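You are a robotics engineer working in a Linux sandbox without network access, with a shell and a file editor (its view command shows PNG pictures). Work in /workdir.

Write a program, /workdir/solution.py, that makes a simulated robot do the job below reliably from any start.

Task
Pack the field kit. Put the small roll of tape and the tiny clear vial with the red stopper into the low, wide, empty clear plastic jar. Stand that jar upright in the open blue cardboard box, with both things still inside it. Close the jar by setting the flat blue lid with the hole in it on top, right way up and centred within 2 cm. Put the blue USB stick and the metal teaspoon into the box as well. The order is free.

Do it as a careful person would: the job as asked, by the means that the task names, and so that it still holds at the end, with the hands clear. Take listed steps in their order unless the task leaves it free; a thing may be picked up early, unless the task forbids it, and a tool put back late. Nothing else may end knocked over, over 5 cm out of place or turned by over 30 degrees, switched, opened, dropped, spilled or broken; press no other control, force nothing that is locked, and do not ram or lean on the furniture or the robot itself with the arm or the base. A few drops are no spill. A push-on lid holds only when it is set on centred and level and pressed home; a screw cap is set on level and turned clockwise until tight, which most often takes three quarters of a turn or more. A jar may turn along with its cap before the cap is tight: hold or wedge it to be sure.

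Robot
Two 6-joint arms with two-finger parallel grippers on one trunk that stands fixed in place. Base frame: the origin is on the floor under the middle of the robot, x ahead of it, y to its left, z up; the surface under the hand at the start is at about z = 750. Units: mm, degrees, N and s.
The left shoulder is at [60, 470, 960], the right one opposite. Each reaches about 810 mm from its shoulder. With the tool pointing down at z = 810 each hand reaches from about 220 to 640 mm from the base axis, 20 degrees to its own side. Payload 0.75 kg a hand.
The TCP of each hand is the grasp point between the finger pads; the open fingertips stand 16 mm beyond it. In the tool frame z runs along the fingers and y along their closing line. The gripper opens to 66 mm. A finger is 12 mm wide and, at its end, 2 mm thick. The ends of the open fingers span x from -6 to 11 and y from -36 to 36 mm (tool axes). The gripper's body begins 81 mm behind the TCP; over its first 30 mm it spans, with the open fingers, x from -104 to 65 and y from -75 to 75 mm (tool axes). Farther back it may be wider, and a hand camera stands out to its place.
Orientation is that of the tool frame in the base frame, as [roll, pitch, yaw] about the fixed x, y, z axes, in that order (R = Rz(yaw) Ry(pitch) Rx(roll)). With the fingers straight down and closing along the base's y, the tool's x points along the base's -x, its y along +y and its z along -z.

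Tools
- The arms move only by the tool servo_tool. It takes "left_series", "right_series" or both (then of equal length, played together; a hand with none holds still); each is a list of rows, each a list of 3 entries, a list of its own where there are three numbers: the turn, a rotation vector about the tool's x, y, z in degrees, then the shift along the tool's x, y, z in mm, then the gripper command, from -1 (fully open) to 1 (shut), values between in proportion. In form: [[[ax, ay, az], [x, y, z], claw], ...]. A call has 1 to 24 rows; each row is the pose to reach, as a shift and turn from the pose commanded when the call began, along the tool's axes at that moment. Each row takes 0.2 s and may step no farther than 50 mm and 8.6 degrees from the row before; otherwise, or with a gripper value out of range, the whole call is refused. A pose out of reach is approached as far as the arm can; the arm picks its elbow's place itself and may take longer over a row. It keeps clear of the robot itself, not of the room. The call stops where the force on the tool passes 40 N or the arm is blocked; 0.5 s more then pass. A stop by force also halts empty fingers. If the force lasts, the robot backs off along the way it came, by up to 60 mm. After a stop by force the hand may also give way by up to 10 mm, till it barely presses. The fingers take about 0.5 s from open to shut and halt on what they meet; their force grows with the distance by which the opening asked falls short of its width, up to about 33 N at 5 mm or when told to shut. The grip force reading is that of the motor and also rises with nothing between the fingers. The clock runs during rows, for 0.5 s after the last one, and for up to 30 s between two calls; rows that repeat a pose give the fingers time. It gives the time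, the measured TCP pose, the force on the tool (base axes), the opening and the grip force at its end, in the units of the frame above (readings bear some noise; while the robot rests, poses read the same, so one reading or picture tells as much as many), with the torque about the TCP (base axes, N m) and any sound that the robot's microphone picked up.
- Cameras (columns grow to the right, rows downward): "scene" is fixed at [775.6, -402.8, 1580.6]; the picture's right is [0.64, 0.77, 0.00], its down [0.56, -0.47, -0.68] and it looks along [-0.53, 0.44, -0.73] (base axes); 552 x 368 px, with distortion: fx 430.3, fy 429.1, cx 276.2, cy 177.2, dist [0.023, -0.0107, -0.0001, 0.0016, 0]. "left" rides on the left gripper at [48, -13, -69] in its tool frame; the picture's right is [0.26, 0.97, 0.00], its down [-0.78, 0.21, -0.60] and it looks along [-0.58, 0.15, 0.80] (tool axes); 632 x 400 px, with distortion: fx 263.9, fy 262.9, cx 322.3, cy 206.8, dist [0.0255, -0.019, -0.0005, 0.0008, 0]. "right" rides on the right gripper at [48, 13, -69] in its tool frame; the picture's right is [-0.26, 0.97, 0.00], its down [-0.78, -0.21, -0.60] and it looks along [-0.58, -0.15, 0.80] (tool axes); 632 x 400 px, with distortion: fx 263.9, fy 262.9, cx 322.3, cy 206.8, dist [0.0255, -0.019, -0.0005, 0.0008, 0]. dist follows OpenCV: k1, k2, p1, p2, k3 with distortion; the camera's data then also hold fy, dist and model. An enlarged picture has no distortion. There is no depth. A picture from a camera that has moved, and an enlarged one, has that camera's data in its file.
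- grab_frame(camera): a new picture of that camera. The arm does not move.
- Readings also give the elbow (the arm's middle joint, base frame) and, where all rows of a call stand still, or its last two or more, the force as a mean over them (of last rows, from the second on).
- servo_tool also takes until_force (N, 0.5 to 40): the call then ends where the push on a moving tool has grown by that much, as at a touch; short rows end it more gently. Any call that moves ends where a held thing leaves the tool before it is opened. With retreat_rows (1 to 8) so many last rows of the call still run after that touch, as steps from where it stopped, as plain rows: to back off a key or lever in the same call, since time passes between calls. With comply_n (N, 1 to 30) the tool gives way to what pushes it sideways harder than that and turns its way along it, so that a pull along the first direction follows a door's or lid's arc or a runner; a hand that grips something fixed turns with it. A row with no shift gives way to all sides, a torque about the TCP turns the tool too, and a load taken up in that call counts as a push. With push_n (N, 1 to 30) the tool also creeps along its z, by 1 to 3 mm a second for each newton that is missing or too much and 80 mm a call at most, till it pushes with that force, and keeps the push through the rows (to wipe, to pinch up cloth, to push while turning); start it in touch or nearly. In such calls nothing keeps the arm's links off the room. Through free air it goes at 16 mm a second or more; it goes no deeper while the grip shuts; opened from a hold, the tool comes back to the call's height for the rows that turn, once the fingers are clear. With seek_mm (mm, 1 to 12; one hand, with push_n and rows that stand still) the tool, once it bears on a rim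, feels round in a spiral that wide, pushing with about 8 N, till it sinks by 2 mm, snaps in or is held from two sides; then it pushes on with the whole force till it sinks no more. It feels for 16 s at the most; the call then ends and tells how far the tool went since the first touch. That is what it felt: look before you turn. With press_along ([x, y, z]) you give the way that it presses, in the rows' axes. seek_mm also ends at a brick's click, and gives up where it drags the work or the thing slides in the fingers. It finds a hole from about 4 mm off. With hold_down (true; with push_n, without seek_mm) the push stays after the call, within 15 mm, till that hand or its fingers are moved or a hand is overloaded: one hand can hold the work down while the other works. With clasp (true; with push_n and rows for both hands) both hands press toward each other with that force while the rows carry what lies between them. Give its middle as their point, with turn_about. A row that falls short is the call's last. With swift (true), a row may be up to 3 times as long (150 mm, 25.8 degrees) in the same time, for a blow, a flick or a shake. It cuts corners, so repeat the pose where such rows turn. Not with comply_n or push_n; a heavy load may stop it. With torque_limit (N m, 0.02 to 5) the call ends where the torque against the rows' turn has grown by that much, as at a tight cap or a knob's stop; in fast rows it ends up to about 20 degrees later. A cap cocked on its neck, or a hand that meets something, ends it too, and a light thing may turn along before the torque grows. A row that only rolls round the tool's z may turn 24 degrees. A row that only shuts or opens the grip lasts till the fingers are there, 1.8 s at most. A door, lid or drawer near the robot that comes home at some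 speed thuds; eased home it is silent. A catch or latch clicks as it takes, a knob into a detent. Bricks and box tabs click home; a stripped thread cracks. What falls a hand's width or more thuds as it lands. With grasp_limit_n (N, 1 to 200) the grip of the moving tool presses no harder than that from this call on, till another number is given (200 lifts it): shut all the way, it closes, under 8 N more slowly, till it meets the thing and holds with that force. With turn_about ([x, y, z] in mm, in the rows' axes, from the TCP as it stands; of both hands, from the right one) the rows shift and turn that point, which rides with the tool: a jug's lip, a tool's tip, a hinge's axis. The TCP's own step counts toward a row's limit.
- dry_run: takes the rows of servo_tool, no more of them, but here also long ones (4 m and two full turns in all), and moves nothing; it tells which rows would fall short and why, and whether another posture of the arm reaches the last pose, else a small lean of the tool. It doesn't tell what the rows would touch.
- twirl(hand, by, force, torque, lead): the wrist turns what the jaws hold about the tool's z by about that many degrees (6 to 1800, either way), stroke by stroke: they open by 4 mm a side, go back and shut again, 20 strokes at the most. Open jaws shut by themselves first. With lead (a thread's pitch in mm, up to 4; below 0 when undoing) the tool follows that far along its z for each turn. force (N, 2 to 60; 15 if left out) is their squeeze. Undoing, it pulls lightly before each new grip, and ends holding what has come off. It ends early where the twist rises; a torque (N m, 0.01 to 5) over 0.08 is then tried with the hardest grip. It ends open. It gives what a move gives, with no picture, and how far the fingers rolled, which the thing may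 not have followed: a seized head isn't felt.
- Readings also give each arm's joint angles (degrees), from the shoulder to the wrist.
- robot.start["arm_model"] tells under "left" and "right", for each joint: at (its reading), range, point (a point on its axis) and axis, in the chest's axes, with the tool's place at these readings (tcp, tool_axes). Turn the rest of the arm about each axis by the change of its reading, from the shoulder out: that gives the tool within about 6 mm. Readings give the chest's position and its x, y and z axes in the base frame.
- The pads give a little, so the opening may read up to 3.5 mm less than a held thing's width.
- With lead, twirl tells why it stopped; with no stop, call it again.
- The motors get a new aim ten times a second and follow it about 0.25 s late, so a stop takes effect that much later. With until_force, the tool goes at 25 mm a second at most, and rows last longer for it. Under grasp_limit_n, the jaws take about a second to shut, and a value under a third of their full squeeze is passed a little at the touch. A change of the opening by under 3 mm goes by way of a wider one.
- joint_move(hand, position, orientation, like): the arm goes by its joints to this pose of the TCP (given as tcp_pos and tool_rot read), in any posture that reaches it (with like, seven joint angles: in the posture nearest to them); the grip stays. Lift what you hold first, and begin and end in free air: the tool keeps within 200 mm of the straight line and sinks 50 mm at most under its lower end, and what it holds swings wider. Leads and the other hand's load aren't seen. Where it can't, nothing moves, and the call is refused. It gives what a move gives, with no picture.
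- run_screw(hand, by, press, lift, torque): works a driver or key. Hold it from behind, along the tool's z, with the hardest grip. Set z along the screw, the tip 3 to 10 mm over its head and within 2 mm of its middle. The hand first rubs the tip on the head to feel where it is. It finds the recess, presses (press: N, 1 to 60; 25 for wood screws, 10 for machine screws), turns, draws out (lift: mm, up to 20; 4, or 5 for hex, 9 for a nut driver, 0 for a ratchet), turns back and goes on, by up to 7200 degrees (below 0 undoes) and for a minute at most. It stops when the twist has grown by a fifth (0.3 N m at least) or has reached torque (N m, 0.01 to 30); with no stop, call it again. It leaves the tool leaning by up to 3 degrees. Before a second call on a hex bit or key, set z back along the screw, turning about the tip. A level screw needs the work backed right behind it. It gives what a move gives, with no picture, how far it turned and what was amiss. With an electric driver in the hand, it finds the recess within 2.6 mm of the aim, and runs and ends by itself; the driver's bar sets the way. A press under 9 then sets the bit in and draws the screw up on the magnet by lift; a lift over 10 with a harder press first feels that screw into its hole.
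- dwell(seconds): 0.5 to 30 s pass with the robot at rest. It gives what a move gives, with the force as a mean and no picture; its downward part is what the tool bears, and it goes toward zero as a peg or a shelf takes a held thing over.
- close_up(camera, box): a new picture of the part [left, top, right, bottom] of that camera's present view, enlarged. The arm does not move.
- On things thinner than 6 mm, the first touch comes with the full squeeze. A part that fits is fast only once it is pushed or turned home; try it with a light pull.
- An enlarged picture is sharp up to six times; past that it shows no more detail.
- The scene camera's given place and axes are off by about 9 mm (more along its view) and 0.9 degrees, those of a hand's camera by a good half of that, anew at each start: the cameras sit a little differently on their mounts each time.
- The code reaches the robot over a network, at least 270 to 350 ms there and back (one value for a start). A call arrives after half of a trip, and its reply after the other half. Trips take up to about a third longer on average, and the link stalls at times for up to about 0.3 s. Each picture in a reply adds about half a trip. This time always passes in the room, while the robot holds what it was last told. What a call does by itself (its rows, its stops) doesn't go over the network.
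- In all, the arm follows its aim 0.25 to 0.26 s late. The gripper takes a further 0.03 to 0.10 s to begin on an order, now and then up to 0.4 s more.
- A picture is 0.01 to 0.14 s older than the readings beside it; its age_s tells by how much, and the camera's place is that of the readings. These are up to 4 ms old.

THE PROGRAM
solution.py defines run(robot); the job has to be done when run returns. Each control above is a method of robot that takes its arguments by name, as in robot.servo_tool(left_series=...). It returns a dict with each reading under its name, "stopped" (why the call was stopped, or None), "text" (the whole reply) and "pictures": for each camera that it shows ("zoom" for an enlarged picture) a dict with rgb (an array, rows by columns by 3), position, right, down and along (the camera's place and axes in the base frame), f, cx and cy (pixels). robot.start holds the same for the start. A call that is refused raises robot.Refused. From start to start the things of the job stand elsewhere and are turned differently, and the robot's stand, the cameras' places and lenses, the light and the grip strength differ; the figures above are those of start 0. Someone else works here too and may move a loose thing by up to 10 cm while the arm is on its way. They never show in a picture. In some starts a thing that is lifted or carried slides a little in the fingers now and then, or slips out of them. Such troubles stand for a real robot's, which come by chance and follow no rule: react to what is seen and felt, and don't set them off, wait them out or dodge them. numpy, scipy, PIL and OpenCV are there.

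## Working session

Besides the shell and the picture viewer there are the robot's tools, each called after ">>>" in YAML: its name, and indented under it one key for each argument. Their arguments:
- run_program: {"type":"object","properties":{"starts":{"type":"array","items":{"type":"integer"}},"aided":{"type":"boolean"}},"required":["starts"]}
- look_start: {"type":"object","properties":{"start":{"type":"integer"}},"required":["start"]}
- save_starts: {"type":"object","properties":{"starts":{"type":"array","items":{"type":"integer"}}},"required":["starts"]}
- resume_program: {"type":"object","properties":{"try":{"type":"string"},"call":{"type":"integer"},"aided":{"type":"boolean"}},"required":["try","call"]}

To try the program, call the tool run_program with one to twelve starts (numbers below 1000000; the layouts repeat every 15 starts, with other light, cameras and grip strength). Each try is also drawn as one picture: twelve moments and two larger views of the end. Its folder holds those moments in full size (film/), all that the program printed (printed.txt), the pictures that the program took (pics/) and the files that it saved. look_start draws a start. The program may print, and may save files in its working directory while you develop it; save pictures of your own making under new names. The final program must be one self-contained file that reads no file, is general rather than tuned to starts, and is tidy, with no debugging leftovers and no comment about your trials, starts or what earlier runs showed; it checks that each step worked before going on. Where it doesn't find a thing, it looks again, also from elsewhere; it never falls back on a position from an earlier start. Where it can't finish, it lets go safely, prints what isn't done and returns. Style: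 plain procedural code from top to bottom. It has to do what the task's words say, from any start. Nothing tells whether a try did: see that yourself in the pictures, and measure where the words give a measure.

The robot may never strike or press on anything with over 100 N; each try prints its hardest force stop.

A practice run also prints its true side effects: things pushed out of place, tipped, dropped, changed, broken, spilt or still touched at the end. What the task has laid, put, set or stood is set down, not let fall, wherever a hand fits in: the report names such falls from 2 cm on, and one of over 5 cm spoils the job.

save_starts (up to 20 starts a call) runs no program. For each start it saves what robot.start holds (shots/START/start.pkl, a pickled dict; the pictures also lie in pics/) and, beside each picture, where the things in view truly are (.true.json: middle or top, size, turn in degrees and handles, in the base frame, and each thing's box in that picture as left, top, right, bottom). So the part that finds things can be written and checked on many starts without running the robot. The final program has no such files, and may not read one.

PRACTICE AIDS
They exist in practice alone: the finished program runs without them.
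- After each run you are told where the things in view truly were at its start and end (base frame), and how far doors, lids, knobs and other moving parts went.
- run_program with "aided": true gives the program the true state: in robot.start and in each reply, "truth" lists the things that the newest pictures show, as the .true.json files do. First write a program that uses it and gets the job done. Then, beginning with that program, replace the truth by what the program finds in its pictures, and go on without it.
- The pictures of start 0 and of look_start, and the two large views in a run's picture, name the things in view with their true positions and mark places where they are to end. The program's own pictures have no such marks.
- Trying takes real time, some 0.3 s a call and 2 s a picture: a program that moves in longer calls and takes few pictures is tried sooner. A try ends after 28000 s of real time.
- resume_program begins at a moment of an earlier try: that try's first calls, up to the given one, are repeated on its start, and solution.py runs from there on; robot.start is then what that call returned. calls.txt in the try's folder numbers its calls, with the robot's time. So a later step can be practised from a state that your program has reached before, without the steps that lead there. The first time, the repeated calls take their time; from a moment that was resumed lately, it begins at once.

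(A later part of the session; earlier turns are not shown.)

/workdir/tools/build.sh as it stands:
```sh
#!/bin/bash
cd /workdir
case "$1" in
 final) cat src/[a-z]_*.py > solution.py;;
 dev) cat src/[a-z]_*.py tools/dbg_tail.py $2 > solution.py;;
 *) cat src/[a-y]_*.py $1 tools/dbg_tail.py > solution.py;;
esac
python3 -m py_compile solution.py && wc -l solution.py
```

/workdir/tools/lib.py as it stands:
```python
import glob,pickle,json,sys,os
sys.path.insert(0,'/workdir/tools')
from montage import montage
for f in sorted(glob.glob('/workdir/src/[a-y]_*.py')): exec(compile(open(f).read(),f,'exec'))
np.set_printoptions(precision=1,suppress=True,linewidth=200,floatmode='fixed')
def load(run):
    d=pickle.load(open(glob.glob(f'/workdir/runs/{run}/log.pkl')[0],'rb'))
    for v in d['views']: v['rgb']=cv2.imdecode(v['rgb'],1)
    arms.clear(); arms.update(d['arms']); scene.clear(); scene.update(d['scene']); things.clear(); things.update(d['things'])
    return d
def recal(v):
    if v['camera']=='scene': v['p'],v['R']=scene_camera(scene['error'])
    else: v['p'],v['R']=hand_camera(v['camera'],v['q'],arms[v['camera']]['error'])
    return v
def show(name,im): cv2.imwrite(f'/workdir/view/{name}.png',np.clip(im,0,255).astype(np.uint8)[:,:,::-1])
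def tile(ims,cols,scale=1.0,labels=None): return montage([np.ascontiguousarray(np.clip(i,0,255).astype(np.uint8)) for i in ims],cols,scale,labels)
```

```bash
cd /workdir && cat src/i_steps.py src/y_begin.py src/z_run.py; tools/build.sh dev tools/trace.py
```

```text
# ---------------------------------------------------------------- picking up and setting down

def held_pose(hand):
    """The place and turn of the thing in a hand."""
    (p, R), grip = where(hand), arms[hand]["held"]["grip"]
    spin = R @ grip[1].T
    yaw = np.degrees(np.arctan2(spin[1, 0] - spin[0, 1], spin[0, 0] + spin[1, 1]))
    return p - spin @ grip[0], yaw


def grip_on(hand, at, yaw):
    """The tool's present pose in the frame of a thing."""
    p, R = where(hand)
    return turn(2, -yaw) @ (p - at), turn(2, -yaw) @ R


def still_holds(hand):
    """Whether the thing is still in the hand, if only by its thin side."""
    return arms[hand]["width"] > max(EMPTY, GRIPS[arms[hand]["held"]["name"]][2] / 2 - 2.5)


def lower(robot, hand, p, R):
    """Goes straight down to a pose in stages, taking fresh aim at each. False if something is in the way."""
    height = where(hand)[0][2] - p[2]
    move(robot, hand, p + height * UP, R, within=1.5)
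    for stage in (50, 30, 10):
        if height > stage + 8 and move(robot, hand, p + stage * UP, R, speed=12, within=1.0 if stage == 10 else 3) > 8:
            return False
    return move(robot, hand, p, R, speed=5, touching=True) < 8


def draw_back(robot, hand):
    """Takes the empty fingers straight up, clear of all things, and opens them wide."""
    rise(robot, hand, CLEAR, speed=12)
    set_fingers(robot, hand, 66)


def has_moved(name, match, at, yaw):
    return length(match["at"] - at) > 12 or not is_round(name) and abs(wrap(match["yaw"] - yaw)) > 15


def first_doubt(name):
    """True the first time that a last look fails to show a thing. If a clear look then shows it there, that counts."""
    first = "doubted" not in things[name]
    things[name]["doubted"] = True
    return first


def reach_for(robot, name, hand, grip, yaw):
    """Brings the open fingers around a thing, looking at it from above and from close by. True if they get there."""
    thing = things[name]
    at, (over, R) = thing["at"], carrying(grip, thing["at"], yaw)
    p = viewpoint(at, R, 100)
    make_way(robot, hand)
    travel(robot, hand, p if can_reach(hand, p, R, 30) else over + (CLEAR - CARRY) * UP, R)
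    if not look_around(robot, hand, name) or has_moved(name, thing, at, yaw):
        return False
    at, yaw = thing["at"], yaw if is_round(name) else thing["yaw"]
    make_way(robot, hand)
    travel(robot, hand, *carrying(grip, at, yaw))
    set_fingers(robot, hand, GRIPS[name][3], grasp_limit_n=20)
    if not lower(robot, hand, *holding(grip, at + (GRIPS[name][1] + 18) * UP, yaw)):
        return False
    match = sighted(name, [whitened(photo(robot, hand))], at, 8, [at[2]])
    if match and not has_moved(name, match, at, yaw):
        at = match["at"]
    elif first_doubt(name):
        return False
    return lower(robot, hand, *holding(grip, at, yaw))


def reach_askew(robot, name, hand, grip, yaw):
    """Brings the open fingers around a tilted thing, along its own axis. True if they get there."""
    at, tilt = things[name]["at"], things[name]["tilt"]
    p, R = holding(tilted(grip, tilt), at, yaw)
    near = p + turn(2, yaw) @ turn(1, tilt) @ UP * (GRIPS[name][1] + 12)
    forget(name)
    make_way(robot, hand)
    travel(robot, hand, near + (CLEAR - TABLE) * UP, R)
    set_fingers(robot, hand, GRIPS[name][3], grasp_limit_n=20)
    return lower(robot, hand, near, R) and move(robot, hand, p, R, speed=5, touching=True) < 8


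def pick_up(robot, name, hand, grip, yaw):
    """Grips a thing and lifts it. False, with the hand open and clear again, if the fingers miss it."""
    askew = things[name]["tilt"]
    if (reach_askew if askew else reach_for)(robot, name, hand, grip, yaw):
        arms[hand]["held"] = {"name": name, "grip": grip}
        if set_fingers(robot, hand, 0) < GRIPS[name][2] + 6 and still_holds(hand):
            set_by_hand.discard(name)
            fallen.pop(name, None)
            if askew:
                rise(robot, hand, CLEAR + 15, speed=15)
            else:
                move(robot, hand, *carrying(grip, *held_pose(hand)), speed=15)
            return True
        arms[hand]["held"] = None
        forget(name)
        set_fingers(robot, hand, max(GRIPS[name][3], arms[hand]["width"] + 8))
    draw_back(robot, hand)
    return False


def check_grip(robot, hand):
    """Corrects the grip if the hand's camera shows that the thing has slid along the pads."""
    name, (at, yaw), R = arms[hand]["held"]["name"], held_pose(hand), where(hand)[1]
    match = sighted(name, [whitened(photo(robot, hand), masked=name != "vial")], at, 12, [at[2]])
    if match and not has_moved(name, match, at, yaw):
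        along = np.cross(R[:, 1], UP)
        slide = (match["at"] - at) @ along
        arms[hand]["held"]["grip"] = grip_on(hand, at + along * slide * (abs(slide) > 2.5 or name == "lid"), yaw)


def side_views(hand):
    """Tool poses at the present height, over the table, that show the jar beside the fingers or between them."""
    top, (start, tool), width = things["jar"]["at"] + 50 * UP, where(hand), arms[hand]["width"]
    offsets, poses = [(25, 88), (-105, 22)] if width > 25 else [(25, 88)], []
    for spin, (x, y) in itertools.product((0, 25, -25, 50, -50, 90, -90, 130, -130), offsets):
        R = turn(2, spin) @ tool
        p = top - R @ [x, y * SIDE[hand], 0]
        p += R[:, 2] * (start[2] - p[2]) / R[2, 2]
        if p[0] > min(240, top[0]) and can_go(hand, arms[hand]["q"], p, R, width):
            poses.append((p, R))
    return poses


def check_jar(robot, hand):
    """Measures the jar under a hand, from beside it where the held thing hides it. False if it isn't seen."""
    at, start = things["jar"]["at"], where(hand)
    match = arms[hand]["held"]["name"] != "lid" and sighted("jar", [whitened(photo(robot, hand))], at, 12)
    for side in side_views(hand)[:2]:
        if not match and still_holds(hand):
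            move(robot, hand, *side, speed=25)
            views = [whitened(photo(robot, hand))]
            match = sighted("jar", views, at, 30) or sighted("jar", views, at, 6)
            if still_holds(hand):
                move(robot, hand, *start, speed=25)
    if match:
        record("jar", match)
    return bool(match)


def best_end(hand, goals, limit=np.inf):
    """The place and turn among the goals to which the hand best takes what it holds, at a limited cost. Or None."""
    name, grip = arms[hand]["held"]["name"], arms[hand]["held"]["grip"]
    ends = [end[1:] for end in best_poses(name, hand, grip, goals, GRIPS[name][2] + 4) if end[0] < limit]
    return next((end for end in ends if can_go(hand, arms[hand]["q"], *carrying(grip, *end), GRIPS[name][2])), None)


def let_go(robot, hand):
    """Opens the fingers no wider than needed and draws them up and away."""
    name, (at, yaw) = arms[hand]["held"]["name"], held_pose(hand)
    things[name] = {"at": at, "yaw": yaw, "tilt": 0}
    arms[hand]["held"] = None
    set_fingers(robot, hand, arms[hand]["width"] + (12 if name in ("jar", "lid") else 6))
    draw_back(robot, hand)


def set_down(robot, hand, end):
    """Lowers the held thing to a pose and lets it go there. If something is in the way, lifts it again."""
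    name, grip = arms[hand]["held"]["name"], arms[hand]["held"]["grip"]
    if not lower(robot, hand, *holding(grip, *end)):
        blocked[name].append(end[0])
    elif still_holds(hand):
        set_by_hand.add(name)
        let_go(robot, hand)
        return True
    move(robot, hand, *carrying(grip, *end), speed=12)
    return False


def take_home(robot, hand, limit):
    """Carries the held thing to its container, following that if it is moved. True once the thing is set down."""
    name = arms[hand]["held"]["name"]
    for _ in range(4):
        end = best_end(hand, goal_poses(name), limit)
        if end is None or not still_holds(hand):
            return False
        move(robot, hand, *carrying(arms[hand]["held"]["grip"], *end), speed=25)
        box, home = things["box"]["at"], things[HOME[name]]["at"]
        if not still_holds(hand):
            return False
        seen = check_box(robot)
        if length(things["box"]["at"] - box) > 0:
            continue
        if HOME[name] == "jar":
            seen = check_jar(robot, hand)
        if not still_holds(hand) or not seen and first_doubt(HOME[name]):
            return False
        shift = things[HOME[name]]["at"] - home
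        if length(shift) < 8:
            check_grip(robot, hand)
            if set_down(robot, hand, (end[0] + shift, end[1])):
                return True
    return False


def put_aside(robot, hand):
    """Sets the held thing down on a free spot of the table, or else where it is. Notes it if it has slipped away."""
    name = arms[hand]["held"]["name"]
    for _ in range(3):
        end = best_end(hand, relay_poses(name))
        if end is None or not still_holds(hand):
            break
        move(robot, hand, *carrying(arms[hand]["held"]["grip"], *end), speed=25)
        if still_holds(hand) and set_down(robot, hand, end):
            return
    if set_fingers(robot, hand, 0) > EMPTY:
        at, yaw = held_pose(hand)
        lower(robot, hand, *holding(arms[hand]["held"]["grip"], at * [1, 1, 0] + TABLE * UP, yaw))
    let_go(robot, hand)
    fallen[name] = things[name]["at"]
    forget(name)


def check_place(robot, hand, name):
    """Looks where a thing that has been set down now is."""
    R = where(hand)[1]
    p = viewpoint(things[name]["at"], R, 110)
    make_way(robot, hand)
    if can_reach(hand, p, R):
        travel(robot, hand, p, R)
    check_box(robot)
    look_around(robot, hand, name)


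def pack(robot, name, attempt):
    """One attempt to get a thing into its container, by way of the table if it lies askew or no one hand can do it."""
    if name in fallen:
        search_askew(robot, name)
    if not all(other in things or search(robot, other) for other in ("box", HOME[name], name)) or is_packed(name):
        return
    option = not things[name]["tilt"] and plan(name, goal_poses(name))
    direct = option and option[0] < 60 + 30 * attempt
    option = option if direct else plan(name, relay_poses(name))
    if not option and not is_home(name):
        forget(name)
    if not option or not pick_up(robot, name, *option[1:]):
        return
    hand = option[1]
    if direct and take_home(robot, hand, option[0] + 30):
        check_place(robot, hand, name)
        return
    put_aside(robot, hand)
    if direct and name not in fallen and search(robot, "box"):
        for other in [other for other in HOME if HOME[other] == "box" and is_home(other)]:
            check_place(robot, hand, other)


def begin(robot):
    """Takes in the start, parks both arms and maps the cloth."""
    view = as_given(robot.start["pictures"]["scene"])
    scene.update(view=view, p=view["p"], R=view["R"], error=np.zeros(6), pairs=[])
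    scene["casts"] = {camera: colour_cast(picture) for camera, picture in robot.start["pictures"].items()}
    for hand in SIDE:
        lag = np.array([[-0.17, 0.1, -0.17, -0.1, -0.25, -0.2], [0.17, 2.2, 0.8, 0.1, 0.35, 0.2]])
        arms[hand] = {"error": np.zeros(17), "tips": None, "lag": lag, "claw": -1.0, "held": None}
    note(robot.start)
    for hand, arm in arms.items():
        view, (p, R) = as_given(robot.start["pictures"][hand]), arm["read"]
        arm["mount"] = (view["p"] - p) @ R, R.T @ view["R"]
    for hand in SIDE:
        arms[hand]["parking"] = parking_poses(hand)
        go_by_joints(robot, hand, *arms[hand]["parking"][0])
    note(robot.dwell(seconds=1.0))
    map_cloth(robot)


def next_thing(attempts):
    """The first thing that is still to be packed and can be, or None. The lid waits for what goes into the jar."""
    for name, home in HOME.items():
        ready = home == "box" or is_home("jar") and (name != "lid" or is_home("tape") and is_home("vial"))
        if ready and not is_packed(name) and attempts[name] < 12 and not lost & {"box", name}:
            return name
    return None


def pack_all(robot):
    for hand in SIDE:
        if not (calibrate(robot, hand) or calibrate(robot, hand)):
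            print(f"The {hand} hand's camera could not be calibrated.")
            return
        park(robot, hand)
    for name, match in survey(robot, SHAPES).items():
        if is_sure(name, match):
            record(name, match)
        else:
            search(robot, name)
    attempts = dict.fromkeys(HOME, 0)
    while name := next_thing(attempts):
        attempts[name] += 1
        pack(robot, name, attempts[name])


def run(robot):
    try:
        begin(robot)
        pack_all(robot)
    except robot.Refused as refusal:
        print("The robot refused a call:", refusal)
    for hand, arm in arms.items():
        with contextlib.suppress(robot.Refused):
            if arm["held"]:
                put_aside(robot, hand)
            park(robot, hand)
    missing = [name for name in HOME if not is_packed(name)]
    print("Not packed: " + ", ".join(missing) if missing else "The kit is packed.")
1640 solution.py
```

>>> run_program:
  starts: [251,241,100,101,102,103,104,105,106,107,108,109]

```text
start 251: the program ran to its end; ended at 762 s after 311 calls; force stops 0; side effects: none; picture: runs/027_start251/film.png
truly, at the start (base frame, mm): tape roll middle [456.0, 413.0, 759.0], turned 103.0 degrees; collecting jar middle [615.0, 232.0, 778.0], turned -90.0 degrees; small vial middle [535.0, 196.0, 757.0], turned 0.0 degrees; kit box inside top [372.0, 11.0, 752.0], turned 0.0 degrees; jar lid middle [372.0, 141.0, 757.0], turned -178.0 degrees; usb stick middle [480.0, 234.0, 754.0], turned -44.0 degrees; open kit box middle [372.0, 11.0, 776.0], turned 0.0 degrees; teaspoon middle [397.0, -175.0, 757.0], turned -85.0 degrees; vial stopper middle [535.0, 221.0, 758.0], turned 0.0 degrees; foam disc middle [583.0, 36.0, 767.0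], turned 83.0 degrees; porcelain sand sachet middle [575.0, 310.0, 758.0]; filter tube middle [598.0, 34.0, 769.0], turned 83.0 degrees; filter pad middle [593.0, 34.0, 764.0], turned 84.0 degrees; quartz sand sachet middle [591.0, 99.0, 759.0]; filter tube middle [649.0, 27.0, 769.0], turned 83.0 degrees; enamel dish middle [650.0, -53.0, 756.0], turned -90.0 degrees
truly, at the end (base frame, mm): tape roll middle [323.0, 19.0, 765.0], turned 50.0 degrees; collecting jar middle [318.0, 10.0, 777.0], turned -18.0 degrees; small vial middle [320.0, 19.0, 778.0], turned -162.0 degrees; jar lid middle [318.0, 9.0, 804.0], turned 162.0 degrees; usb stick middle [374.0, 27.0, 756.0], turned -109.0 degrees; open kit box middle [372.0, 11.0, 776.0], turned 0.0 degrees; teaspoon middle [389.0, -2.0, 759.0], turned 24.0 degrees; sponge middle [555.0, -620.0, 766.0]; porcelain sand sachet middle [575.0, 310.0, 758.0]
truly, parts that move: salt jar clasp turns from 0 (shut) to 155 (open) degrees: 155 at the start, 155 to 155 on the way, 155 at the end
p:spoon p:stick p:jar p:tape p:vial p:lid p:lid p:lid s:lid The kit is packed.

start 241: the program ran to its end; ended at 890 s after 348 calls; force stops 0; side effects: none; picture: runs/027_start241/film.png
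truly, at the start (base frame, mm): tape roll middle [308.0, 304.0, 759.0], turned 21.0 degrees; collecting jar middle [615.0, 232.0, 778.0], turned -90.0 degrees; small vial middle [535.0, 196.0, 757.0], turned 0.0 degrees; kit box inside top [349.0, 42.0, 752.0], turned -177.0 degrees; jar lid middle [357.0, 197.0, 757.0], turned -67.0 degrees; usb stick middle [470.0, 233.0, 754.0], turned -18.0 degrees; open kit box middle [349.0, 42.0, 776.0], turned -177.0 degrees; teaspoon middle [395.0, -204.0, 757.0], turned -138.0 degrees; porcelain sand sachet middle [575.0, 310.0, 758.0]; vial stopper middle [535.0, 221.0, 758.0], turned 0.0 degrees; foam disc middle [583.0, 36.0, 767.0], turned 83.0 degrees; filter tube middle [598.0, 34.0, 769.0], turned 83.0 degrees; filter pad middle [593.0, 34.0, 764.0], turned 84.0 degrees; quartz sand sachet middle [591.0, 99.0, 759.0]; small bag middle [650.0, 433.0, 753.0], turned -94.0 degrees
truly, at the end (base frame, mm): tape roll middle [291.0, 50.0, 765.0], turned -10.0 degrees; collecting jar middle [298.0, 52.0, 777.0], turned 154.0 degrees; small vial middle [293.0, 51.0, 778.0], turned -42.0 degrees; kit box inside top [349.0, 42.0, 752.0], turned -177.0 degrees; jar lid middle [299.0, 52.0, 804.0], turned -80.0 degrees; usb stick middle [411.0, 33.0, 756.0], turned 28.0 degrees; open kit box middle [349.0, 42.0, 776.0], turned -177.0 degrees; teaspoon middle [367.0, 41.0, 759.0], turned 40.0 degrees; sponge middle [555.0, -620.0, 766.0]
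truly, parts that move: salt jar clasp turns from 0 (shut) to 155 (open) degrees: 155 at the start, 155 to 155 on the way, 155 at the end
s:spoon p:spoon p:stick p:stick p:stick s:stick p:jar p:tape p:vial p:lid The kit is packed.

start 100: the program ran to its end; ended at 678 s after 279 calls; force stops 0; side effects: none; picture: runs/027_start100/film.png
truly, at the start (base frame, mm): tape roll middle [392.0, 132.0, 759.0], turned 151.0 degrees; collecting jar middle [565.0, 182.0, 778.0], turned -90.0 degrees; small vial middle [485.0, 146.0, 757.0], turned 0.0 degrees; kit box inside top [325.0, -74.0, 752.0], turned 11.0 degrees; jar lid middle [228.0, 75.0, 757.0], turned -111.0 degrees; usb stick middle [376.0, 54.0, 754.0], turned -180.0 degrees; open kit box middle [325.0, -74.0, 776.0], turned 11.0 degrees; teaspoon middle [308.0, -220.0, 757.0], turned -26.0 degrees; vial stopper middle [485.0, 171.0, 758.0], turned 0.0 degrees; foam disc middle [533.0, -14.0, 767.0], turned 83.0 degrees; filter tube middle [548.0, -16.0, 769.0], turned 83.0 degrees; filter pad middle [543.0, -16.0, 764.0], turned 84.0 degrees; quartz sand sachet middle [541.0, 49.0, 759.0]; porcelain sand sachet middle [525.0, 260.0, 758.0]; filter tube middle [599.0, -23.0, 769.0], turned 83.0 degrees; enamel dish middle [600.0, -103.0, 756.0], turned -90.0 degrees
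truly, at the end (base frame, mm): tape roll middle [271.0, -78.0, 765.0], turned -152.0 degrees; collecting jar middle [271.0, -69.0, 777.0], turned -121.0 degrees; small vial middle [271.0, -76.0, 778.0], turned -18.0 degrees; kit box inside top [325.0, -74.0, 752.0], turned 11.0 degrees; jar lid middle [271.0, -69.0, 804.0], turned -117.0 degrees; usb stick middle [325.0, -53.0, 756.0], turned 83.0 degrees; open kit box middle [325.0, -74.0, 776.0], turned 11.0 degrees; teaspoon middle [346.0, -82.0, 759.0], turned 35.0 degrees; sponge middle [505.0, -670.0, 766.0]; porcelain sand sachet middle [525.0, 260.0, 758.0]; small bag middle [600.0, 383.0, 753.0], turned -94.0 degrees
truly, parts that move: salt jar clasp turns from 0 (shut) to 155 (open) degrees: 155 at the start, 155 to 155 on the way, 155 at the end
p:spoon p:stick p:jar p:tape p:vial p:lid The kit is packed.

start 101: the program ran to its end; ended at 789 s after 315 calls; force stops 0; side effects: none; picture: runs/027_start101/film.png
truly, at the start (base frame, mm): tape roll middle [456.0, 413.0, 759.0], turned 103.0 degrees; collecting jar middle [615.0, 232.0, 778.0], turned -90.0 degrees; small vial middle [535.0, 196.0, 757.0], turned 0.0 degrees; kit box inside top [372.0, 11.0, 752.0], turned 0.0 degrees; jar lid middle [372.0, 141.0, 757.0], turned -178.0 degrees; usb stick middle [480.0, 234.0, 754.0], turned -44.0 degrees; open kit box middle [372.0, 11.0, 776.0], turned 0.0 degrees; teaspoon middle [397.0, -175.0, 757.0], turned -85.0 degrees; vial stopper middle [535.0, 221.0, 758.0], turned 0.0 degrees; porcelain sand sachet middle [575.0, 310.0, 758.0]; foam disc middle [583.0, 36.0, 767.0], turned 83.0 degrees; filter tube middle [598.0, 34.0, 769.0], turned 83.0 degrees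; quartz sand sachet middle [591.0, 99.0, 759.0]; filter pad middle [593.0, 34.0, 764.0], turned 84.0 degrees; funnel middle [637.0, 148.0, 772.0], turned -90.0 degrees; cutting mat middle [659.0, 185.0, 751.0], turned -90.0 degrees
truly, at the end (base frame, mm): tape roll middle [317.0, 18.0, 765.0], turned 50.0 degrees; collecting jar middle [325.0, 23.0, 777.0], turned 52.0 degrees; small vial middle [321.0, 19.0, 778.0], turned -102.0 degrees; kit box inside top [372.0, 11.0, 752.0], turned 0.0 degrees; jar lid middle [324.0, 23.0, 806.0], turned 169.0 degrees; usb stick middle [432.0, -14.0, 756.0], turned -36.0 degrees; open kit box middle [372.0, 11.0, 776.0], turned 0.0 degrees; teaspoon middle [391.0, 11.0, 759.0], turned 36.0 degrees; sponge middle [555.0, -620.0, 766.0]; porcelain sand sachet middle [575.0, 310.0, 758.0]
truly, parts that move: salt jar clasp turns from 0 (shut) to 155 (open) degrees: 155 at the start, 155 to 155 on the way, 155 at the end; salt jar lid turns from 0 (shut) to 203 (open) degrees: 203.2 at the start, 203.2 to 203.2 on the way, 203.2 at the end
p:spoon p:stick p:jar p:tape p:tape p:tape s:tape p:vial p:lid The kit is packed.

start 102: the program ran to its end; ended at 765 s after 311 calls; force stops 0; side effects: none; picture: runs/027_start102/film.png
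truly, at the start (base frame, mm): tape roll middle [240.0, 244.0, 759.0], turned 152.0 degrees; collecting jar middle [565.0, 182.0, 778.0], turned -90.0 degrees; small vial middle [485.0, 146.0, 757.0], turned 0.0 degrees; kit box inside top [323.0, -129.0, 752.0], turned 171.0 degrees; jar lid middle [295.0, 142.0, 757.0], turned 157.0 degrees; usb stick middle [399.0, 128.0, 754.0], turned 141.0 degrees; open kit box middle [323.0, -129.0, 776.0], turned 171.0 degrees; teaspoon middle [408.0, -259.0, 757.0], turned 11.0 degrees; vial stopper middle [485.0, 171.0, 758.0], turned 0.0 degrees; foam disc middle [533.0, -14.0, 767.0], turned 83.0 degrees; porcelain sand sachet middle [525.0, 260.0, 758.0]; filter tube middle [548.0, -16.0, 769.0], turned 83.0 degrees; filter pad middle [543.0, -16.0, 764.0], turned 84.0 degrees; quartz sand sachet middle [541.0, 49.0, 759.0]; filter tube middle [599.0, -23.0, 769.0], turned 83.0 degrees; enamel dish middle [600.0, -103.0, 756.0], turned -90.0 degrees
truly, at the end (base frame, mm): tape roll middle [281.0, -104.0, 765.0], turned -172.0 degrees; collecting jar middle [271.0, -103.0, 777.0], turned -137.0 degrees; small vial middle [273.0, -103.0, 778.0], turned 31.0 degrees; kit box inside top [323.0, -129.0, 752.0], turned 171.0 degrees; jar lid middle [271.0, -102.0, 804.0], turned 135.0 degrees; usb stick middle [322.0, -103.0, 756.0], turned 75.0 degrees; open kit box middle [323.0, -129.0, 776.0], turned 171.0 degrees; teaspoon middle [342.0, -133.0, 759.0], turned 27.0 degrees; sponge middle [505.0, -670.0, 766.0]; porcelain sand sachet middle [525.0, 260.0, 758.0]; small bag middle [600.0, 383.0, 753.0], turned -94.0 degrees
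truly, parts that move: salt jar clasp turns from 0 (shut) to 155 (open) degrees: 155 at the start, 155 to 155 on the way, 155 at the end
p:spoon p:stick p:jar p:tape p:vial p:lid p:lid The kit is packed.

start 103: the program ran to its end; ended at 742 s after 300 calls; force stops 0; side effects: none; picture: runs/027_start103/film.png
truly, at the start (base frame, mm): tape roll middle [358.0, 114.0, 759.0], turned 90.0 degrees; collecting jar middle [565.0, 182.0, 778.0], turned -90.0 degrees; small vial middle [485.0, 146.0, 757.0], turned 0.0 degrees; kit box inside top [326.0, -56.0, 752.0], turned 167.0 degrees; jar lid middle [271.0, 107.0, 757.0], turned -148.0 degrees; usb stick middle [396.0, 183.0, 754.0], turned -152.0 degrees; open kit box middle [326.0, -56.0, 776.0], turned 167.0 degrees; teaspoon middle [341.0, -252.0, 757.0], turned 157.0 degrees; vial stopper middle [485.0, 171.0, 758.0], turned 0.0 degrees; porcelain sand sachet middle [525.0, 261.0, 758.0]; quartz sand sachet middle [541.0, 49.0, 759.0]; funnel middle [587.0, 98.0, 772.0], turned -90.0 degrees; cutting mat middle [609.0, 135.0, 751.0], turned -90.0 degrees; foam disc middle [533.0, -14.0, 767.0], turned 83.0 degrees; filter tube middle [548.0, -16.0, 769.0], turned 83.0 degrees; filter pad middle [543.0, -15.0, 764.0], turned 84.0 degrees
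truly, at the end (base frame, mm): tape roll middle [285.0, -28.0, 765.0], turned 87.0 degrees; collecting jar middle [277.0, -32.0, 777.0], turned -175.0 degrees; small vial middle [284.0, -25.0, 778.0], turned 162.0 degrees; kit box inside top [326.0, -56.0, 752.0], turned 167.0 degrees; jar lid middle [276.0, -33.0, 807.0], turned -157.0 degrees; usb stick middle [379.0, -93.0, 756.0], turned -61.0 degrees; open kit box middle [326.0, -56.0, 776.0], turned 167.0 degrees; teaspoon middle [342.0, -60.0, 759.0], turned 24.0 degrees; sponge middle [505.0, -670.0, 766.0]; porcelain sand sachet middle [525.0, 260.0, 758.0]; small bag middle [600.0, 383.0, 753.0], turned -94.0 degrees
truly, parts that move: salt jar clasp turns from 0 (shut) to 155 (open) degrees: 155 at the start, 155 to 155 on the way, 155 at the end
p:spoon p:spoon p:stick p:jar p:tape p:vial p:lid The kit is packed.

start 104: the program ran to its end; ended at 696 s after 285 calls; force stops 0; side effects: none; picture: runs/027_start104/film.png
truly, at the start (base frame, mm): tape roll middle [276.0, 250.0, 759.0], turned -7.0 degrees; collecting jar middle [565.0, 182.0, 778.0], turned -90.0 degrees; small vial middle [485.0, 146.0, 757.0], turned 0.0 degrees; kit box inside top [330.0, -70.0, 752.0], turned 0.0 degrees; jar lid middle [254.0, 134.0, 757.0], turned -120.0 degrees; usb stick middle [349.0, 182.0, 754.0], turned 114.0 degrees; open kit box middle [330.0, -70.0, 776.0], turned 0.0 degrees; teaspoon middle [260.0, -322.0, 757.0], turned 42.0 degrees; vial stopper middle [485.0, 171.0, 758.0], turned 0.0 degrees; foam disc middle [533.0, -14.0, 767.0], turned 83.0 degrees; porcelain sand sachet middle [525.0, 261.0, 758.0]; filter tube middle [548.0, -16.0, 769.0], turned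 83.0 degrees; filter pad middle [543.0, -15.0, 764.0], turned 84.0 degrees; quartz sand sachet middle [541.0, 49.0, 759.0]; filter tube middle [599.0, -22.0, 769.0], turned 83.0 degrees; enamel dish middle [601.0, -103.0, 756.0], turned -90.0 degrees
truly, at the end (base frame, mm): tape roll middle [273.0, -59.0, 765.0], turned -25.0 degrees; collecting jar middle [281.0, -57.0, 777.0], turned -120.0 degrees; small vial middle [278.0, -57.0, 778.0], turned -53.0 degrees; kit box inside top [330.0, -70.0, 752.0], turned 0.0 degrees; jar lid middle [280.0, -60.0, 807.0], turned -124.0 degrees; usb stick middle [334.0, -50.0, 756.0], turned 72.0 degrees; open kit box middle [330.0, -70.0, 776.0], turned 0.0 degrees; teaspoon middle [349.0, -82.0, 759.0], turned 26.0 degrees; sponge middle [505.0, -670.0, 766.0]; porcelain sand sachet middle [525.0, 261.0, 758.0]; small bag middle [600.0, 383.0, 753.0], turned -94.0 degrees
truly, parts that move: salt jar clasp turns from 0 (shut) to 155 (open) degrees: 155 at the start, 155 to 155 on the way, 155 at the end
p:spoon p:stick p:jar p:tape p:vial p:lid The kit is packed.

start 105: the program ran to its end; ended at 769 s after 317 calls; force stops 0; side effects: none; picture: runs/027_start105/film.png
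truly, at the start (base frame, mm): tape roll middle [248.0, 276.0, 759.0], turned 101.0 degrees; collecting jar middle [615.0, 232.0, 778.0], turned -90.0 degrees; small vial middle [535.0, 196.0, 757.0], turned 0.0 degrees; kit box inside top [323.0, -43.0, 752.0], turned 174.0 degrees; jar lid middle [345.0, 117.0, 757.0], turned -82.0 degrees; usb stick middle [425.0, 70.0, 754.0], turned -107.0 degrees; open kit box middle [323.0, -43.0, 776.0], turned 174.0 degrees; teaspoon middle [282.0, -271.0, 757.0], turned -101.0 degrees; foam disc middle [583.0, 36.0, 767.0], turned 83.0 degrees; filter tube middle [598.0, 34.0, 769.0], turned 83.0 degrees; filter pad middle [593.0, 35.0, 764.0], turned 84.0 degrees; vial stopper middle [535.0, 221.0, 758.0], turned 0.0 degrees; quartz sand sachet middle [591.0, 99.0, 759.0]; filter tube middle [649.0, 28.0, 769.0], turned 83.0 degrees; enamel dish middle [651.0, -53.0, 756.0], turned -90.0 degrees; porcelain sand sachet middle [575.0, 311.0, 758.0]
truly, at the end (base frame, mm): tape roll middle [272.0, -23.0, 765.0], turned 85.0 degrees; collecting jar middle [271.0, -31.0, 777.0], turned -28.0 degrees; small vial middle [272.0, -21.0, 778.0], turned -162.0 degrees; kit box inside top [323.0, -43.0, 752.0], turned 174.0 degrees; jar lid middle [270.0, -31.0, 804.0], turned -95.0 degrees; usb stick middle [328.0, -25.0, 756.0], turned -114.0 degrees; open kit box middle [323.0, -43.0, 776.0], turned 174.0 degrees; teaspoon middle [338.0, -57.0, 759.0], turned 19.0 degrees; sponge middle [555.0, -620.0, 766.0]; porcelain sand sachet middle [575.0, 311.0, 758.0]
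truly, parts that move: salt jar clasp turns from 0 (shut) to 155 (open) degrees: 155 at the start, 155 to 155 on the way, 155 at the end; salt jar lid turns from 0 (shut) to 203 (open) degrees: 203.2 at the start, 203.2 to 203.2 on the way, 203.2 at the end
p:spoon p:stick p:jar p:tape p:vial p:lid The kit is packed.

start 106: the program ran to its end; ended at 965 s after 382 calls; force stops 0; side effects: none; picture: runs/027_start106/film.png
truly, at the start (base frame, mm): tape roll middle [308.0, 304.0, 759.0], turned 21.0 degrees; collecting jar middle [615.0, 232.0, 778.0], turned -90.0 degrees; small vial middle [535.0, 196.0, 757.0], turned 0.0 degrees; kit box inside top [349.0, 42.0, 752.0], turned -177.0 degrees; jar lid middle [357.0, 197.0, 757.0], turned -67.0 degrees; usb stick middle [470.0, 233.0, 754.0], turned -18.0 degrees; open kit box middle [349.0, 42.0, 776.0], turned -177.0 degrees; teaspoon middle [395.0, -204.0, 757.0], turned -138.0 degrees; vial stopper middle [535.0, 221.0, 758.0], turned 0.0 degrees; porcelain sand sachet middle [575.0, 311.0, 758.0]; foam disc middle [583.0, 36.0, 767.0], turned 83.0 degrees; filter tube middle [598.0, 34.0, 769.0], turned 83.0 degrees; filter pad middle [593.0, 35.0, 764.0], turned 84.0 degrees; funnel middle [637.0, 148.0, 772.0], turned -90.0 degrees; small bag middle [650.0, 433.0, 753.0], turned -94.0 degrees; granite sachet middle [687.0, 319.0, 760.0]
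truly, at the end (base frame, mm): tape roll middle [293.0, 46.0, 765.0], turned -13.0 degrees; collecting jar middle [302.0, 47.0, 777.0], turned 152.0 degrees; small vial middle [298.0, 47.0, 778.0], turned -43.0 degrees; kit box inside top [349.0, 41.0, 752.0], turned -177.0 degrees; jar lid middle [303.0, 47.0, 804.0], turned -71.0 degrees; usb stick middle [412.0, 35.0, 756.0], turned 28.0 degrees; open kit box middle [349.0, 41.0, 776.0], turned -177.0 degrees; teaspoon middle [369.0, 44.0, 759.0], turned 38.0 degrees; sponge middle [555.0, -620.0, 766.0]; porcelain sand sachet middle [575.0, 311.0, 758.0]
truly, parts that move: salt jar clasp turns from 0 (shut) to 155 (open) degrees: 155 at the start, 155 to 155 on the way, 155 at the end
p:spoon p:stick p:jar p:tape p:vial p:lid p:left p:lid s:lid p:right p:lid The kit is packed.

start 107: the program ran to its end; ended at 767 s after 313 calls; force stops 0; side effects: none; picture: runs/027_start107/film.png
truly, at the start (base frame, mm): tape roll middle [253.0, 366.0, 759.0], turned 81.0 degrees; collecting jar middle [565.0, 232.0, 778.0], turned -90.0 degrees; small vial middle [485.0, 196.0, 757.0], turned 0.0 degrees; kit box inside top [298.0, -40.0, 752.0], turned 111.0 degrees; jar lid middle [311.0, 156.0, 757.0], turned -130.0 degrees; usb stick middle [423.0, 148.0, 754.0], turned 91.0 degrees; open kit box middle [298.0, -40.0, 776.0], turned 111.0 degrees; teaspoon middle [285.0, -264.0, 757.0], turned -98.0 degrees; foam disc middle [533.0, 36.0, 767.0], turned 83.0 degrees; filter tube middle [548.0, 34.0, 769.0], turned 83.0 degrees; filter pad middle [543.0, 34.0, 764.0], turned 84.0 degrees; quartz sand sachet middle [541.0, 99.0, 759.0]; filter tube middle [599.0, 27.0, 769.0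], turned 83.0 degrees; enamel dish middle [600.0, -53.0, 756.0], turned -90.0 degrees; filter tube middle [613.0, 85.0, 769.0], turned -39.0 degrees; vial stopper middle [485.0, 221.0, 758.0], turned 0.0 degrees
truly, at the end (base frame, mm): tape roll middle [261.0, 0.0, 765.0], turned 47.0 degrees; collecting jar middle [270.0, 4.0, 777.0], turned -95.0 degrees; small vial middle [263.0, -2.0, 778.0], turned -102.0 degrees; kit box inside top [298.0, -40.0, 752.0], turned 111.0 degrees; jar lid middle [270.0, 4.0, 804.0], turned -140.0 degrees; usb stick middle [343.0, -88.0, 756.0], turned -21.0 degrees; open kit box middle [298.0, -40.0, 776.0], turned 111.0 degrees; teaspoon middle [303.0, -62.0, 759.0], turned -105.0 degrees; porcelain sand sachet middle [525.0, 310.0, 758.0]; sponge middle [505.0, -620.0, 766.0]; small bag middle [600.0, 433.0, 753.0], turned -94.0 degrees
truly, parts that move: salt jar clasp turns from 0 (shut) to 155 (open) degrees: 155 at the start, 155 to 155 on the way, 155 at the end; soda jar clasp turns from 0 (shut) to 155 (open) degrees: 155 at the start, 155 to 155 on the way, 155 at the end
p:spoon p:stick p:jar p:tape p:tape p:tape s:tape p:vial p:lid The kit is packed.

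start 108: the program ran to its end; ended at 827 s after 339 calls; force stops 0; side effects: none; picture: runs/027_start108/film.png
truly, at the start (base frame, mm): tape roll middle [257.0, 348.0, 759.0], turned -74.0 degrees; collecting jar middle [615.0, 232.0, 778.0], turned -90.0 degrees; small vial middle [535.0, 196.0, 757.0], turned 0.0 degrees; kit box inside top [408.0, 16.0, 752.0], turned 87.0 degrees; jar lid middle [279.0, 107.0, 757.0], turned -9.0 degrees; usb stick middle [422.0, 232.0, 754.0], turned 173.0 degrees; open kit box middle [408.0, 16.0, 776.0], turned 87.0 degrees; teaspoon middle [298.0, -177.0, 757.0], turned -31.0 degrees; vial stopper middle [535.0, 221.0, 758.0], turned 0.0 degrees; porcelain sand sachet middle [575.0, 310.0, 758.0]; funnel middle [637.0, 148.0, 772.0], turned -90.0 degrees; granite sachet middle [687.0, 319.0, 760.0]; small bag middle [650.0, 433.0, 753.0], turned -94.0 degrees; quartz sand sachet middle [591.0, 99.0, 759.0]; cutting mat middle [659.0, 185.0, 751.0], turned -90.0 degrees; filter tube middle [718.0, 239.0, 782.0], turned -90.0 degrees
truly, at the end (base frame, mm): tape roll middle [400.0, 74.0, 765.0], turned -88.0 degrees; collecting jar middle [397.0, 66.0, 777.0], turned 51.0 degrees; small vial middle [396.0, 67.0, 778.0], turned 138.0 degrees; kit box inside top [408.0, 16.0, 752.0], turned 87.0 degrees; jar lid middle [398.0, 66.0, 804.0], turned -1.0 degrees; usb stick middle [431.0, -45.0, 756.0], turned -33.0 degrees; open kit box middle [408.0, 16.0, 776.0], turned 87.0 degrees; teaspoon middle [408.0, -9.0, 759.0], turned -130.0 degrees; porcelain sand sachet middle [575.0, 310.0, 758.0]; sponge middle [555.0, -620.0, 766.0]
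truly, parts that move: salt jar clasp turns from 0 (shut) to 155 (open) degrees: 155 at the start, 155 to 155 on the way, 155 at the end
p:spoon p:stick p:stick p:stick s:stick p:jar p:tape p:vial p:lid The kit is packed.

start 109: the program ran to its end; ended at 729 s after 293 calls; force stops 0; side effects: none; picture: runs/027_start109/film.png
truly, at the start (base frame, mm): tape roll middle [281.0, 307.0, 759.0], turned -116.0 degrees; collecting jar middle [565.0, 182.0, 778.0], turned -90.0 degrees; small vial middle [485.0, 146.0, 757.0], turned 0.0 degrees; kit box inside top [330.0, -70.0, 752.0], turned 0.0 degrees; jar lid middle [297.0, 131.0, 757.0], turned 49.0 degrees; usb stick middle [304.0, 43.0, 754.0], turned -159.0 degrees; open kit box middle [330.0, -70.0, 776.0], turned 0.0 degrees; teaspoon middle [368.0, -191.0, 757.0], turned 175.0 degrees; porcelain sand sachet middle [525.0, 261.0, 758.0]; vial stopper middle [485.0, 171.0, 758.0], turned 0.0 degrees; foam disc middle [533.0, -14.0, 767.0], turned 83.0 degrees; filter tube middle [548.0, -16.0, 769.0], turned 83.0 degrees; filter pad middle [543.0, -15.0, 764.0], turned 84.0 degrees; quartz sand sachet middle [541.0, 49.0, 759.0]; filter tube middle [599.0, -22.0, 769.0], turned 83.0 degrees; small bag middle [600.0, 383.0, 753.0], turned -94.0 degrees
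truly, at the end (base frame, mm): tape roll middle [278.0, -63.0, 765.0], turned -148.0 degrees; collecting jar middle [280.0, -55.0, 777.0], turned -119.0 degrees; small vial middle [281.0, -59.0, 778.0], turned -30.0 degrees; kit box inside top [330.0, -70.0, 752.0], turned 0.0 degrees; jar lid middle [280.0, -52.0, 807.0], turned 38.0 degrees; usb stick middle [390.0, -94.0, 756.0], turned -25.0 degrees; open kit box middle [330.0, -70.0, 776.0], turned 0.0 degrees; teaspoon middle [346.0, -71.0, 759.0], turned 36.0 degrees; sponge middle [505.0, -670.0, 766.0]; porcelain sand sachet middle [525.0, 261.0, 758.0]; small bag middle [600.0, 383.0, 753.0], turned -94.0 degrees
truly, parts that move: salt jar clasp turns from 0 (shut) to 155 (open) degrees: 155 at the start, 155 to 155 on the way, 155 at the end
p:spoon p:stick p:jar p:tape p:vial p:lid The kit is packed.
```

```bash
cd /workdir && ls runs/027_start106 && cat tools/dbg_tail.py | head -40 && grep -n "" runs/027_start106/trace.txt | tail -60
```

```text
calls.txt
film
film.png
log.pkl
pics
printed.txt
solution.py
trace.txt

# ================= development only =================
import pickle as _pickle, time as _time, copy as _copy
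_LOG=[]; _VIEWS=[]; _TRUTH={}; _ROBOT=[None]
def _wrap_views():
    global corrected
    inner=corrected
    def logged(camera,picture):
        v=inner(camera,picture)
        import inspect
        st=[f.function for f in inspect.stack()[1:7]]
        v["n"]=len(_VIEWS); _VIEWS.append(dict(v,call=_ROBOT[0].calls,n=len(_VIEWS),stack=st,truth=_copy.deepcopy(_TRUTH),tools={h:(where(h),arms[h]['width']) for h in arms},things=_copy.deepcopy(things),time=_TRUTH.get('_t')))
        return v
    corrected=logged
class _Spy:
    def __init__(s,r): s.r=r; s.start=r.start; s.Refused=r.Refused; s.calls=0; s._t(r.start)
    def _t(s,rep):
        if 'time_s' in rep: _TRUTH['_t']=rep['time_s']
        for t in rep.get('truth',[]) or []: _TRUTH[t['name']]=dict(t,at=s.calls)
    def __getattr__(s,n):
        f=getattr(s.r,n)
        def g(**kw):
            rep=f(**kw); s.calls+=1; s._t(rep)
            if rep.get('stopped'): print('!!',s.calls,rep['stopped'][:40]); _say('!! stopped',s.calls,n,rep['stopped'])
            for k in rep:
                if 'sound' in k or 'short' in k or 'hear' in k or 'reach' in k: print('!!',s.calls,k[:24],str(rep[k])[:40]); _say('!!',s.calls,k,rep[k])
            _LOG.append((n,{k:v for k,v in kw.items() if 'series' not in k},rep.get('text')))
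            return rep
        return g
_run=run
def run(robot):
    np.set_printoptions(precision=1,suppress=True,linewidth=200,floatmode='fixed')
    _wrap_views(); spy=_Spy(robot); _ROBOT[0]=spy
    try: _run(spy)
    finally:
        for v in _VIEWS: v['rgb']=cv2.imencode('.png',v['rgb'])[1]
        _pickle.dump(dict(views=_VIEWS,log=_LOG,arms=arms,scene=scene,things=things),open('log.pkl','wb'))
67: lower left = True w27.9 miss[-2.8  1.9 -2.6]
68: sighted vial = 1.03 [534.8 202.5 753.0] y90 d[0.0 0.2 0.0] v56
69: lower left = True w27.9 miss[ 2.1 -0.7  1.7]
70: pick_up vial left = True w8.0
71: best_end left = [298.2  59.3 778.0] y48 
72: sighted jar = 0.74 [300.7  58.3 752.0] y0 d[0.5 1.0 0.0] v58
73: sighted vial = 0.95 [299.3  60.7 824.1] y50 d[1.2 1.2 0.0] v59
74: lower left = True w7.8 miss[ 0.7 -1.4  1.1]
75: let_go left = None w65.8
76: take_home left = True 
77: sighted jar = 0.73 [300.7  57.3 752.0] y0 d[ 0.0 -1.0  0.0] v61
78: sighted vial = 0.94 [299.5  58.3 774.0] y47 d[ 0.0 -0.5 -5.1] v61
79:> pack lid call 243
80: plan lid = cost 0 left lean 0 tip 0 y60 
81: sighted lid = 0.96 [357.0 200.2 750.0] y0 d[-0.2  1.2  0.0] v62
82: lower left = True w53.7 miss[ 0.6  0.3 -0.1]
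83: sighted lid = 0.98 [356.5 200.0 750.0] y0 d[-0.5 -0.2  0.0] v63
84: lower left = True w53.7 miss[1.4 0.2 0.1]
85: pick_up lid left = True w31.4
86: best_end left = [300.7  57.3 801.0] y48 
87: sighted jar = None  v65
88: sighted jar = None  v65
89: sighted jar = None  v66
90: sighted jar = None  v66
91: take_home left = False 
92: > put_aside left call 269
93:  best_end left = None 
94:  lower left = False w31.2 miss[ 3.0 -5.2 46.7]
95:  let_go left = None w66.0
96:  forget lid = None 
97:> pack lid call 279
98: > search_askew lid call 279
99:  sighted_anywhere lid = 0.59 [305.0  49.8 797.0] y0 
100:  ASKEW lid 0.78 [303.3  50.6 802.7] y174 t-1
101: plan lid = cost 1 right lean 5 tip 0 y174 
102: forget lid = None 
103: lower right = True w54.3 miss[ 0.0  0.1 -0.3]
104: pick_up lid right = True w31.2
105: > put_aside right call 329
106:  best_end right = [260.0 -90.0 750.0] y180 
107:  lower right = True w31.0 miss[0.3 0.1 0.9]
108:  let_go right = None w66.0
109:> pack lid call 343
110: plan lid = cost 0 right lean 5 tip 0 y60 
111: sighted lid = 0.97 [260.8 -88.9 750.0] y0 d[ 0.5  1.0 -0.9] v81
112: lower right = True w53.5 miss[0.2 0.9 0.2]
113: sighted lid = 0.99 [261.1 -88.4 750.0] y0 d[0.2 0.5 0.0] v82
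114: lower right = True w53.5 miss[0.1 0.7 0.6]
115: pick_up lid right = True w31.0
116: best_end right = [300.7  57.3 801.0] y60 
117: sighted jar = None  v84
118: sighted jar = 0.34 [303.0  48.5 752.0] y0 d[ 2.2 -8.8  0.0] v84
119: best_end right = [303.0  48.5 801.0] y60 
120: sighted jar = None  v86
121: sighted jar = 0.37 [303.0  49.0 752.0] y0 d[0.0 0.5 0.0] v86
122: sighted lid = 0.75 [300.7  45.9 818.6] y0 d[-1.5 -0.8  0.0] v87
123: lower right = True w31.0 miss[-0.1  0.0 -0.1]
124: let_go right = None w65.9
125: take_home right = True 
126: sighted lid = 0.87 [302.4  49.3 797.0] y0 d[-0.5  0.2 -3.9] v89
```

View /workdir/runs/027_start106/film.png

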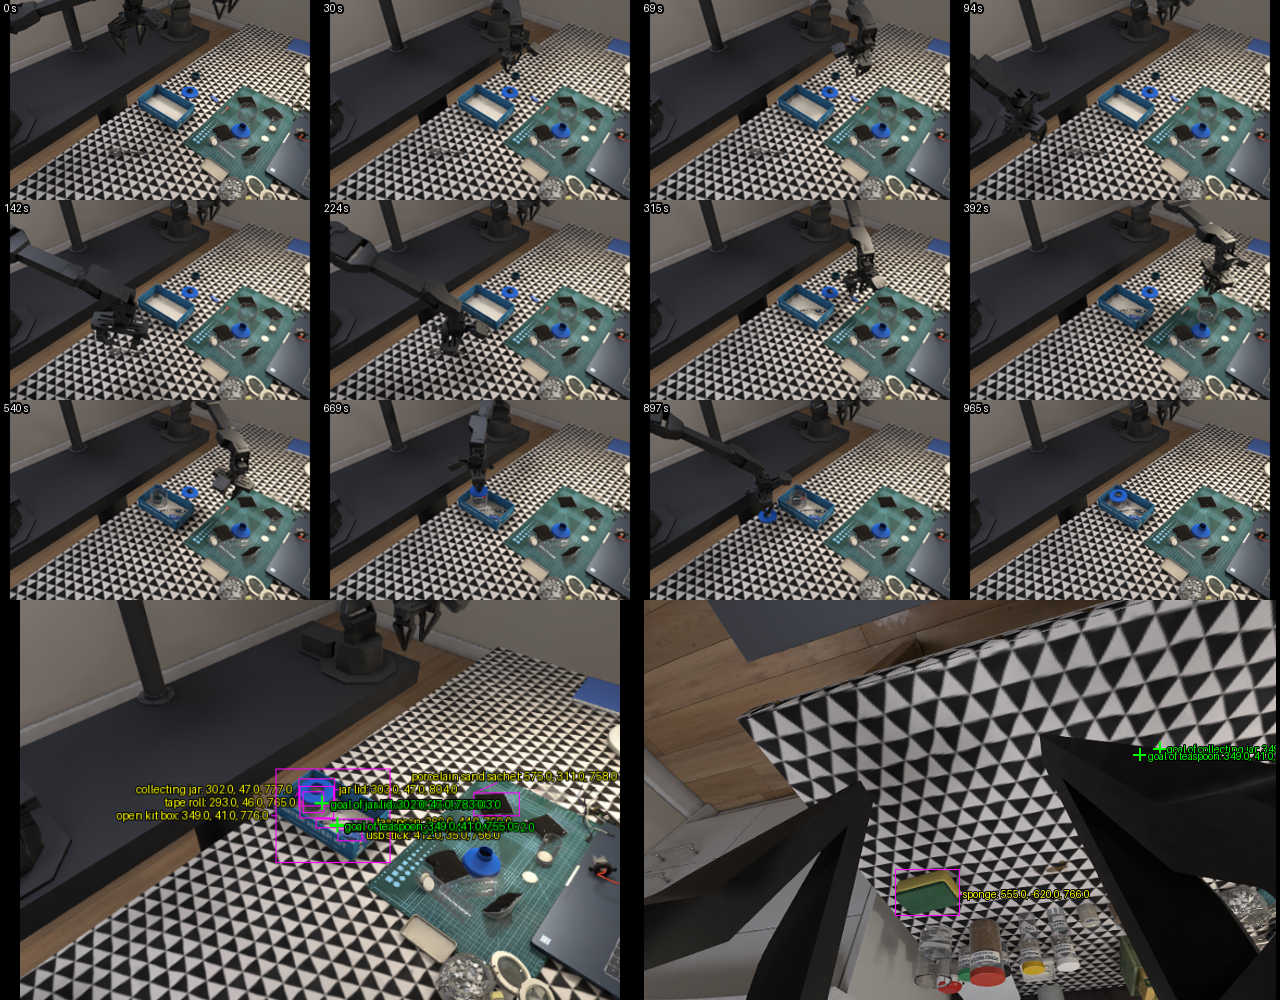

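```bash
cd /workdir/tools && cat v.py && python3 v.py 027_start106 65,66,84,86 && for s in 100 101 102 103 104 105 106 107 108 109 241 251; do echo == $s; awk '/> pack lid/{f=1} f' ../runs/027_start$s/trace.txt | grep -E "sighted jar|put_aside|best_end" ; done
```

```text
from lib import *
d=load(sys.argv[1]); ns=[int(x) for x in sys.argv[2].split(',')]
show('a',tile([d['views'][n]['rgb'] for n in ns],min(3,len(ns)) if len(ns)!=4 else 2,float(sys.argv[3]) if len(sys.argv)>3 else 0.85,['%d %s call %d'%(n,d['views'][n]['camera'],d['views'][n]['call']) for n in ns]))
== 100
 best_end right = [273.0 -70.4 801.0] y24 
 sighted jar = 0.61 [273.5 -72.9 752.0] y0 d[ 0.5 -2.5  0.0] v64
== 101
 best_end left = [329.6  24.7 801.0] y168 
 sighted jar = 0.70 [328.8  23.2 752.0] y0 d[-0.8 -1.5  0.0] v79
== 102
 best_end left = [ 268.2 -105.4  801.0] y288 
 sighted jar = None  v64
 sighted jar = None  v64
 sighted jar = None  v65
 sighted jar = 0.32 [ 268.7 -102.1  752.0] y0 d[0.5 3.2 0.0] v65
== 103
 best_end left = [277.8 -34.3 801.0] y72 
 sighted jar = None  v65
 sighted jar = 0.42 [277.8 -34.8 752.0] y0 d[ 0.0 -0.5  0.0] v65
== 104
 best_end left = [267.9 -57.0 801.0] y216 
 sighted jar = 0.54 [267.2 -57.8 752.0] y0 d[-0.8 -0.8  0.0] v63
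== 105
 best_end left = [268.2 -29.6 801.0] y288 
 sighted jar = None  v65
 sighted jar = 0.44 [268.2 -31.1 752.0] y0 d[ 0.0 -1.5  0.0] v65
== 106
 best_end left = [300.7  57.3 801.0] y48 
 sighted jar = None  v65
 sighted jar = None  v65
 sighted jar = None  v66
 sighted jar = None  v66
 > put_aside left call 269
  best_end left = None 
 > put_aside right call 329
  best_end right = [260.0 -90.0 750.0] y180 
 best_end right = [300.7  57.3 801.0] y60 
 sighted jar = None  v84
 sighted jar = 0.34 [303.0  48.5 752.0] y0 d[ 2.2 -8.8  0.0] v84
 best_end right = [303.0  48.5 801.0] y60 
 sighted jar = None  v86
 sighted jar = 0.37 [303.0  49.0 752.0] y0 d[0.0 0.5 0.0] v86
== 107
 best_end left = [269.6   2.2 801.0] y180 
 sighted jar = 0.71 [270.9   2.7 752.0] y0 d[1.2 0.5 0.0] v79
== 108
 best_end left = [393.3  62.7 801.0] y48 
 sighted jar = 0.53 [393.8  63.4 752.0] y0 d[0.5 0.8 0.0] v82
== 109
 best_end left = [278.4 -52.1 801.0] y60 
 sighted jar = None  v64
 sighted jar = 0.38 [278.6 -51.4 752.0] y0 d[0.2 0.8 0.0] v64
== 241
 best_end left = [299.9  54.2 801.0] y48 
 sighted jar = None  v110
 sighted jar = 0.40 [300.2  54.0 752.0] y0 d[ 0.2 -0.2  0.0] v110
== 251
 best_end left = [321.7  10.7 801.0] y120 
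 sighted jar = 0.61 [321.7  10.2 752.0] y0 d[ 0.0 -0.5  0.0] v80
```

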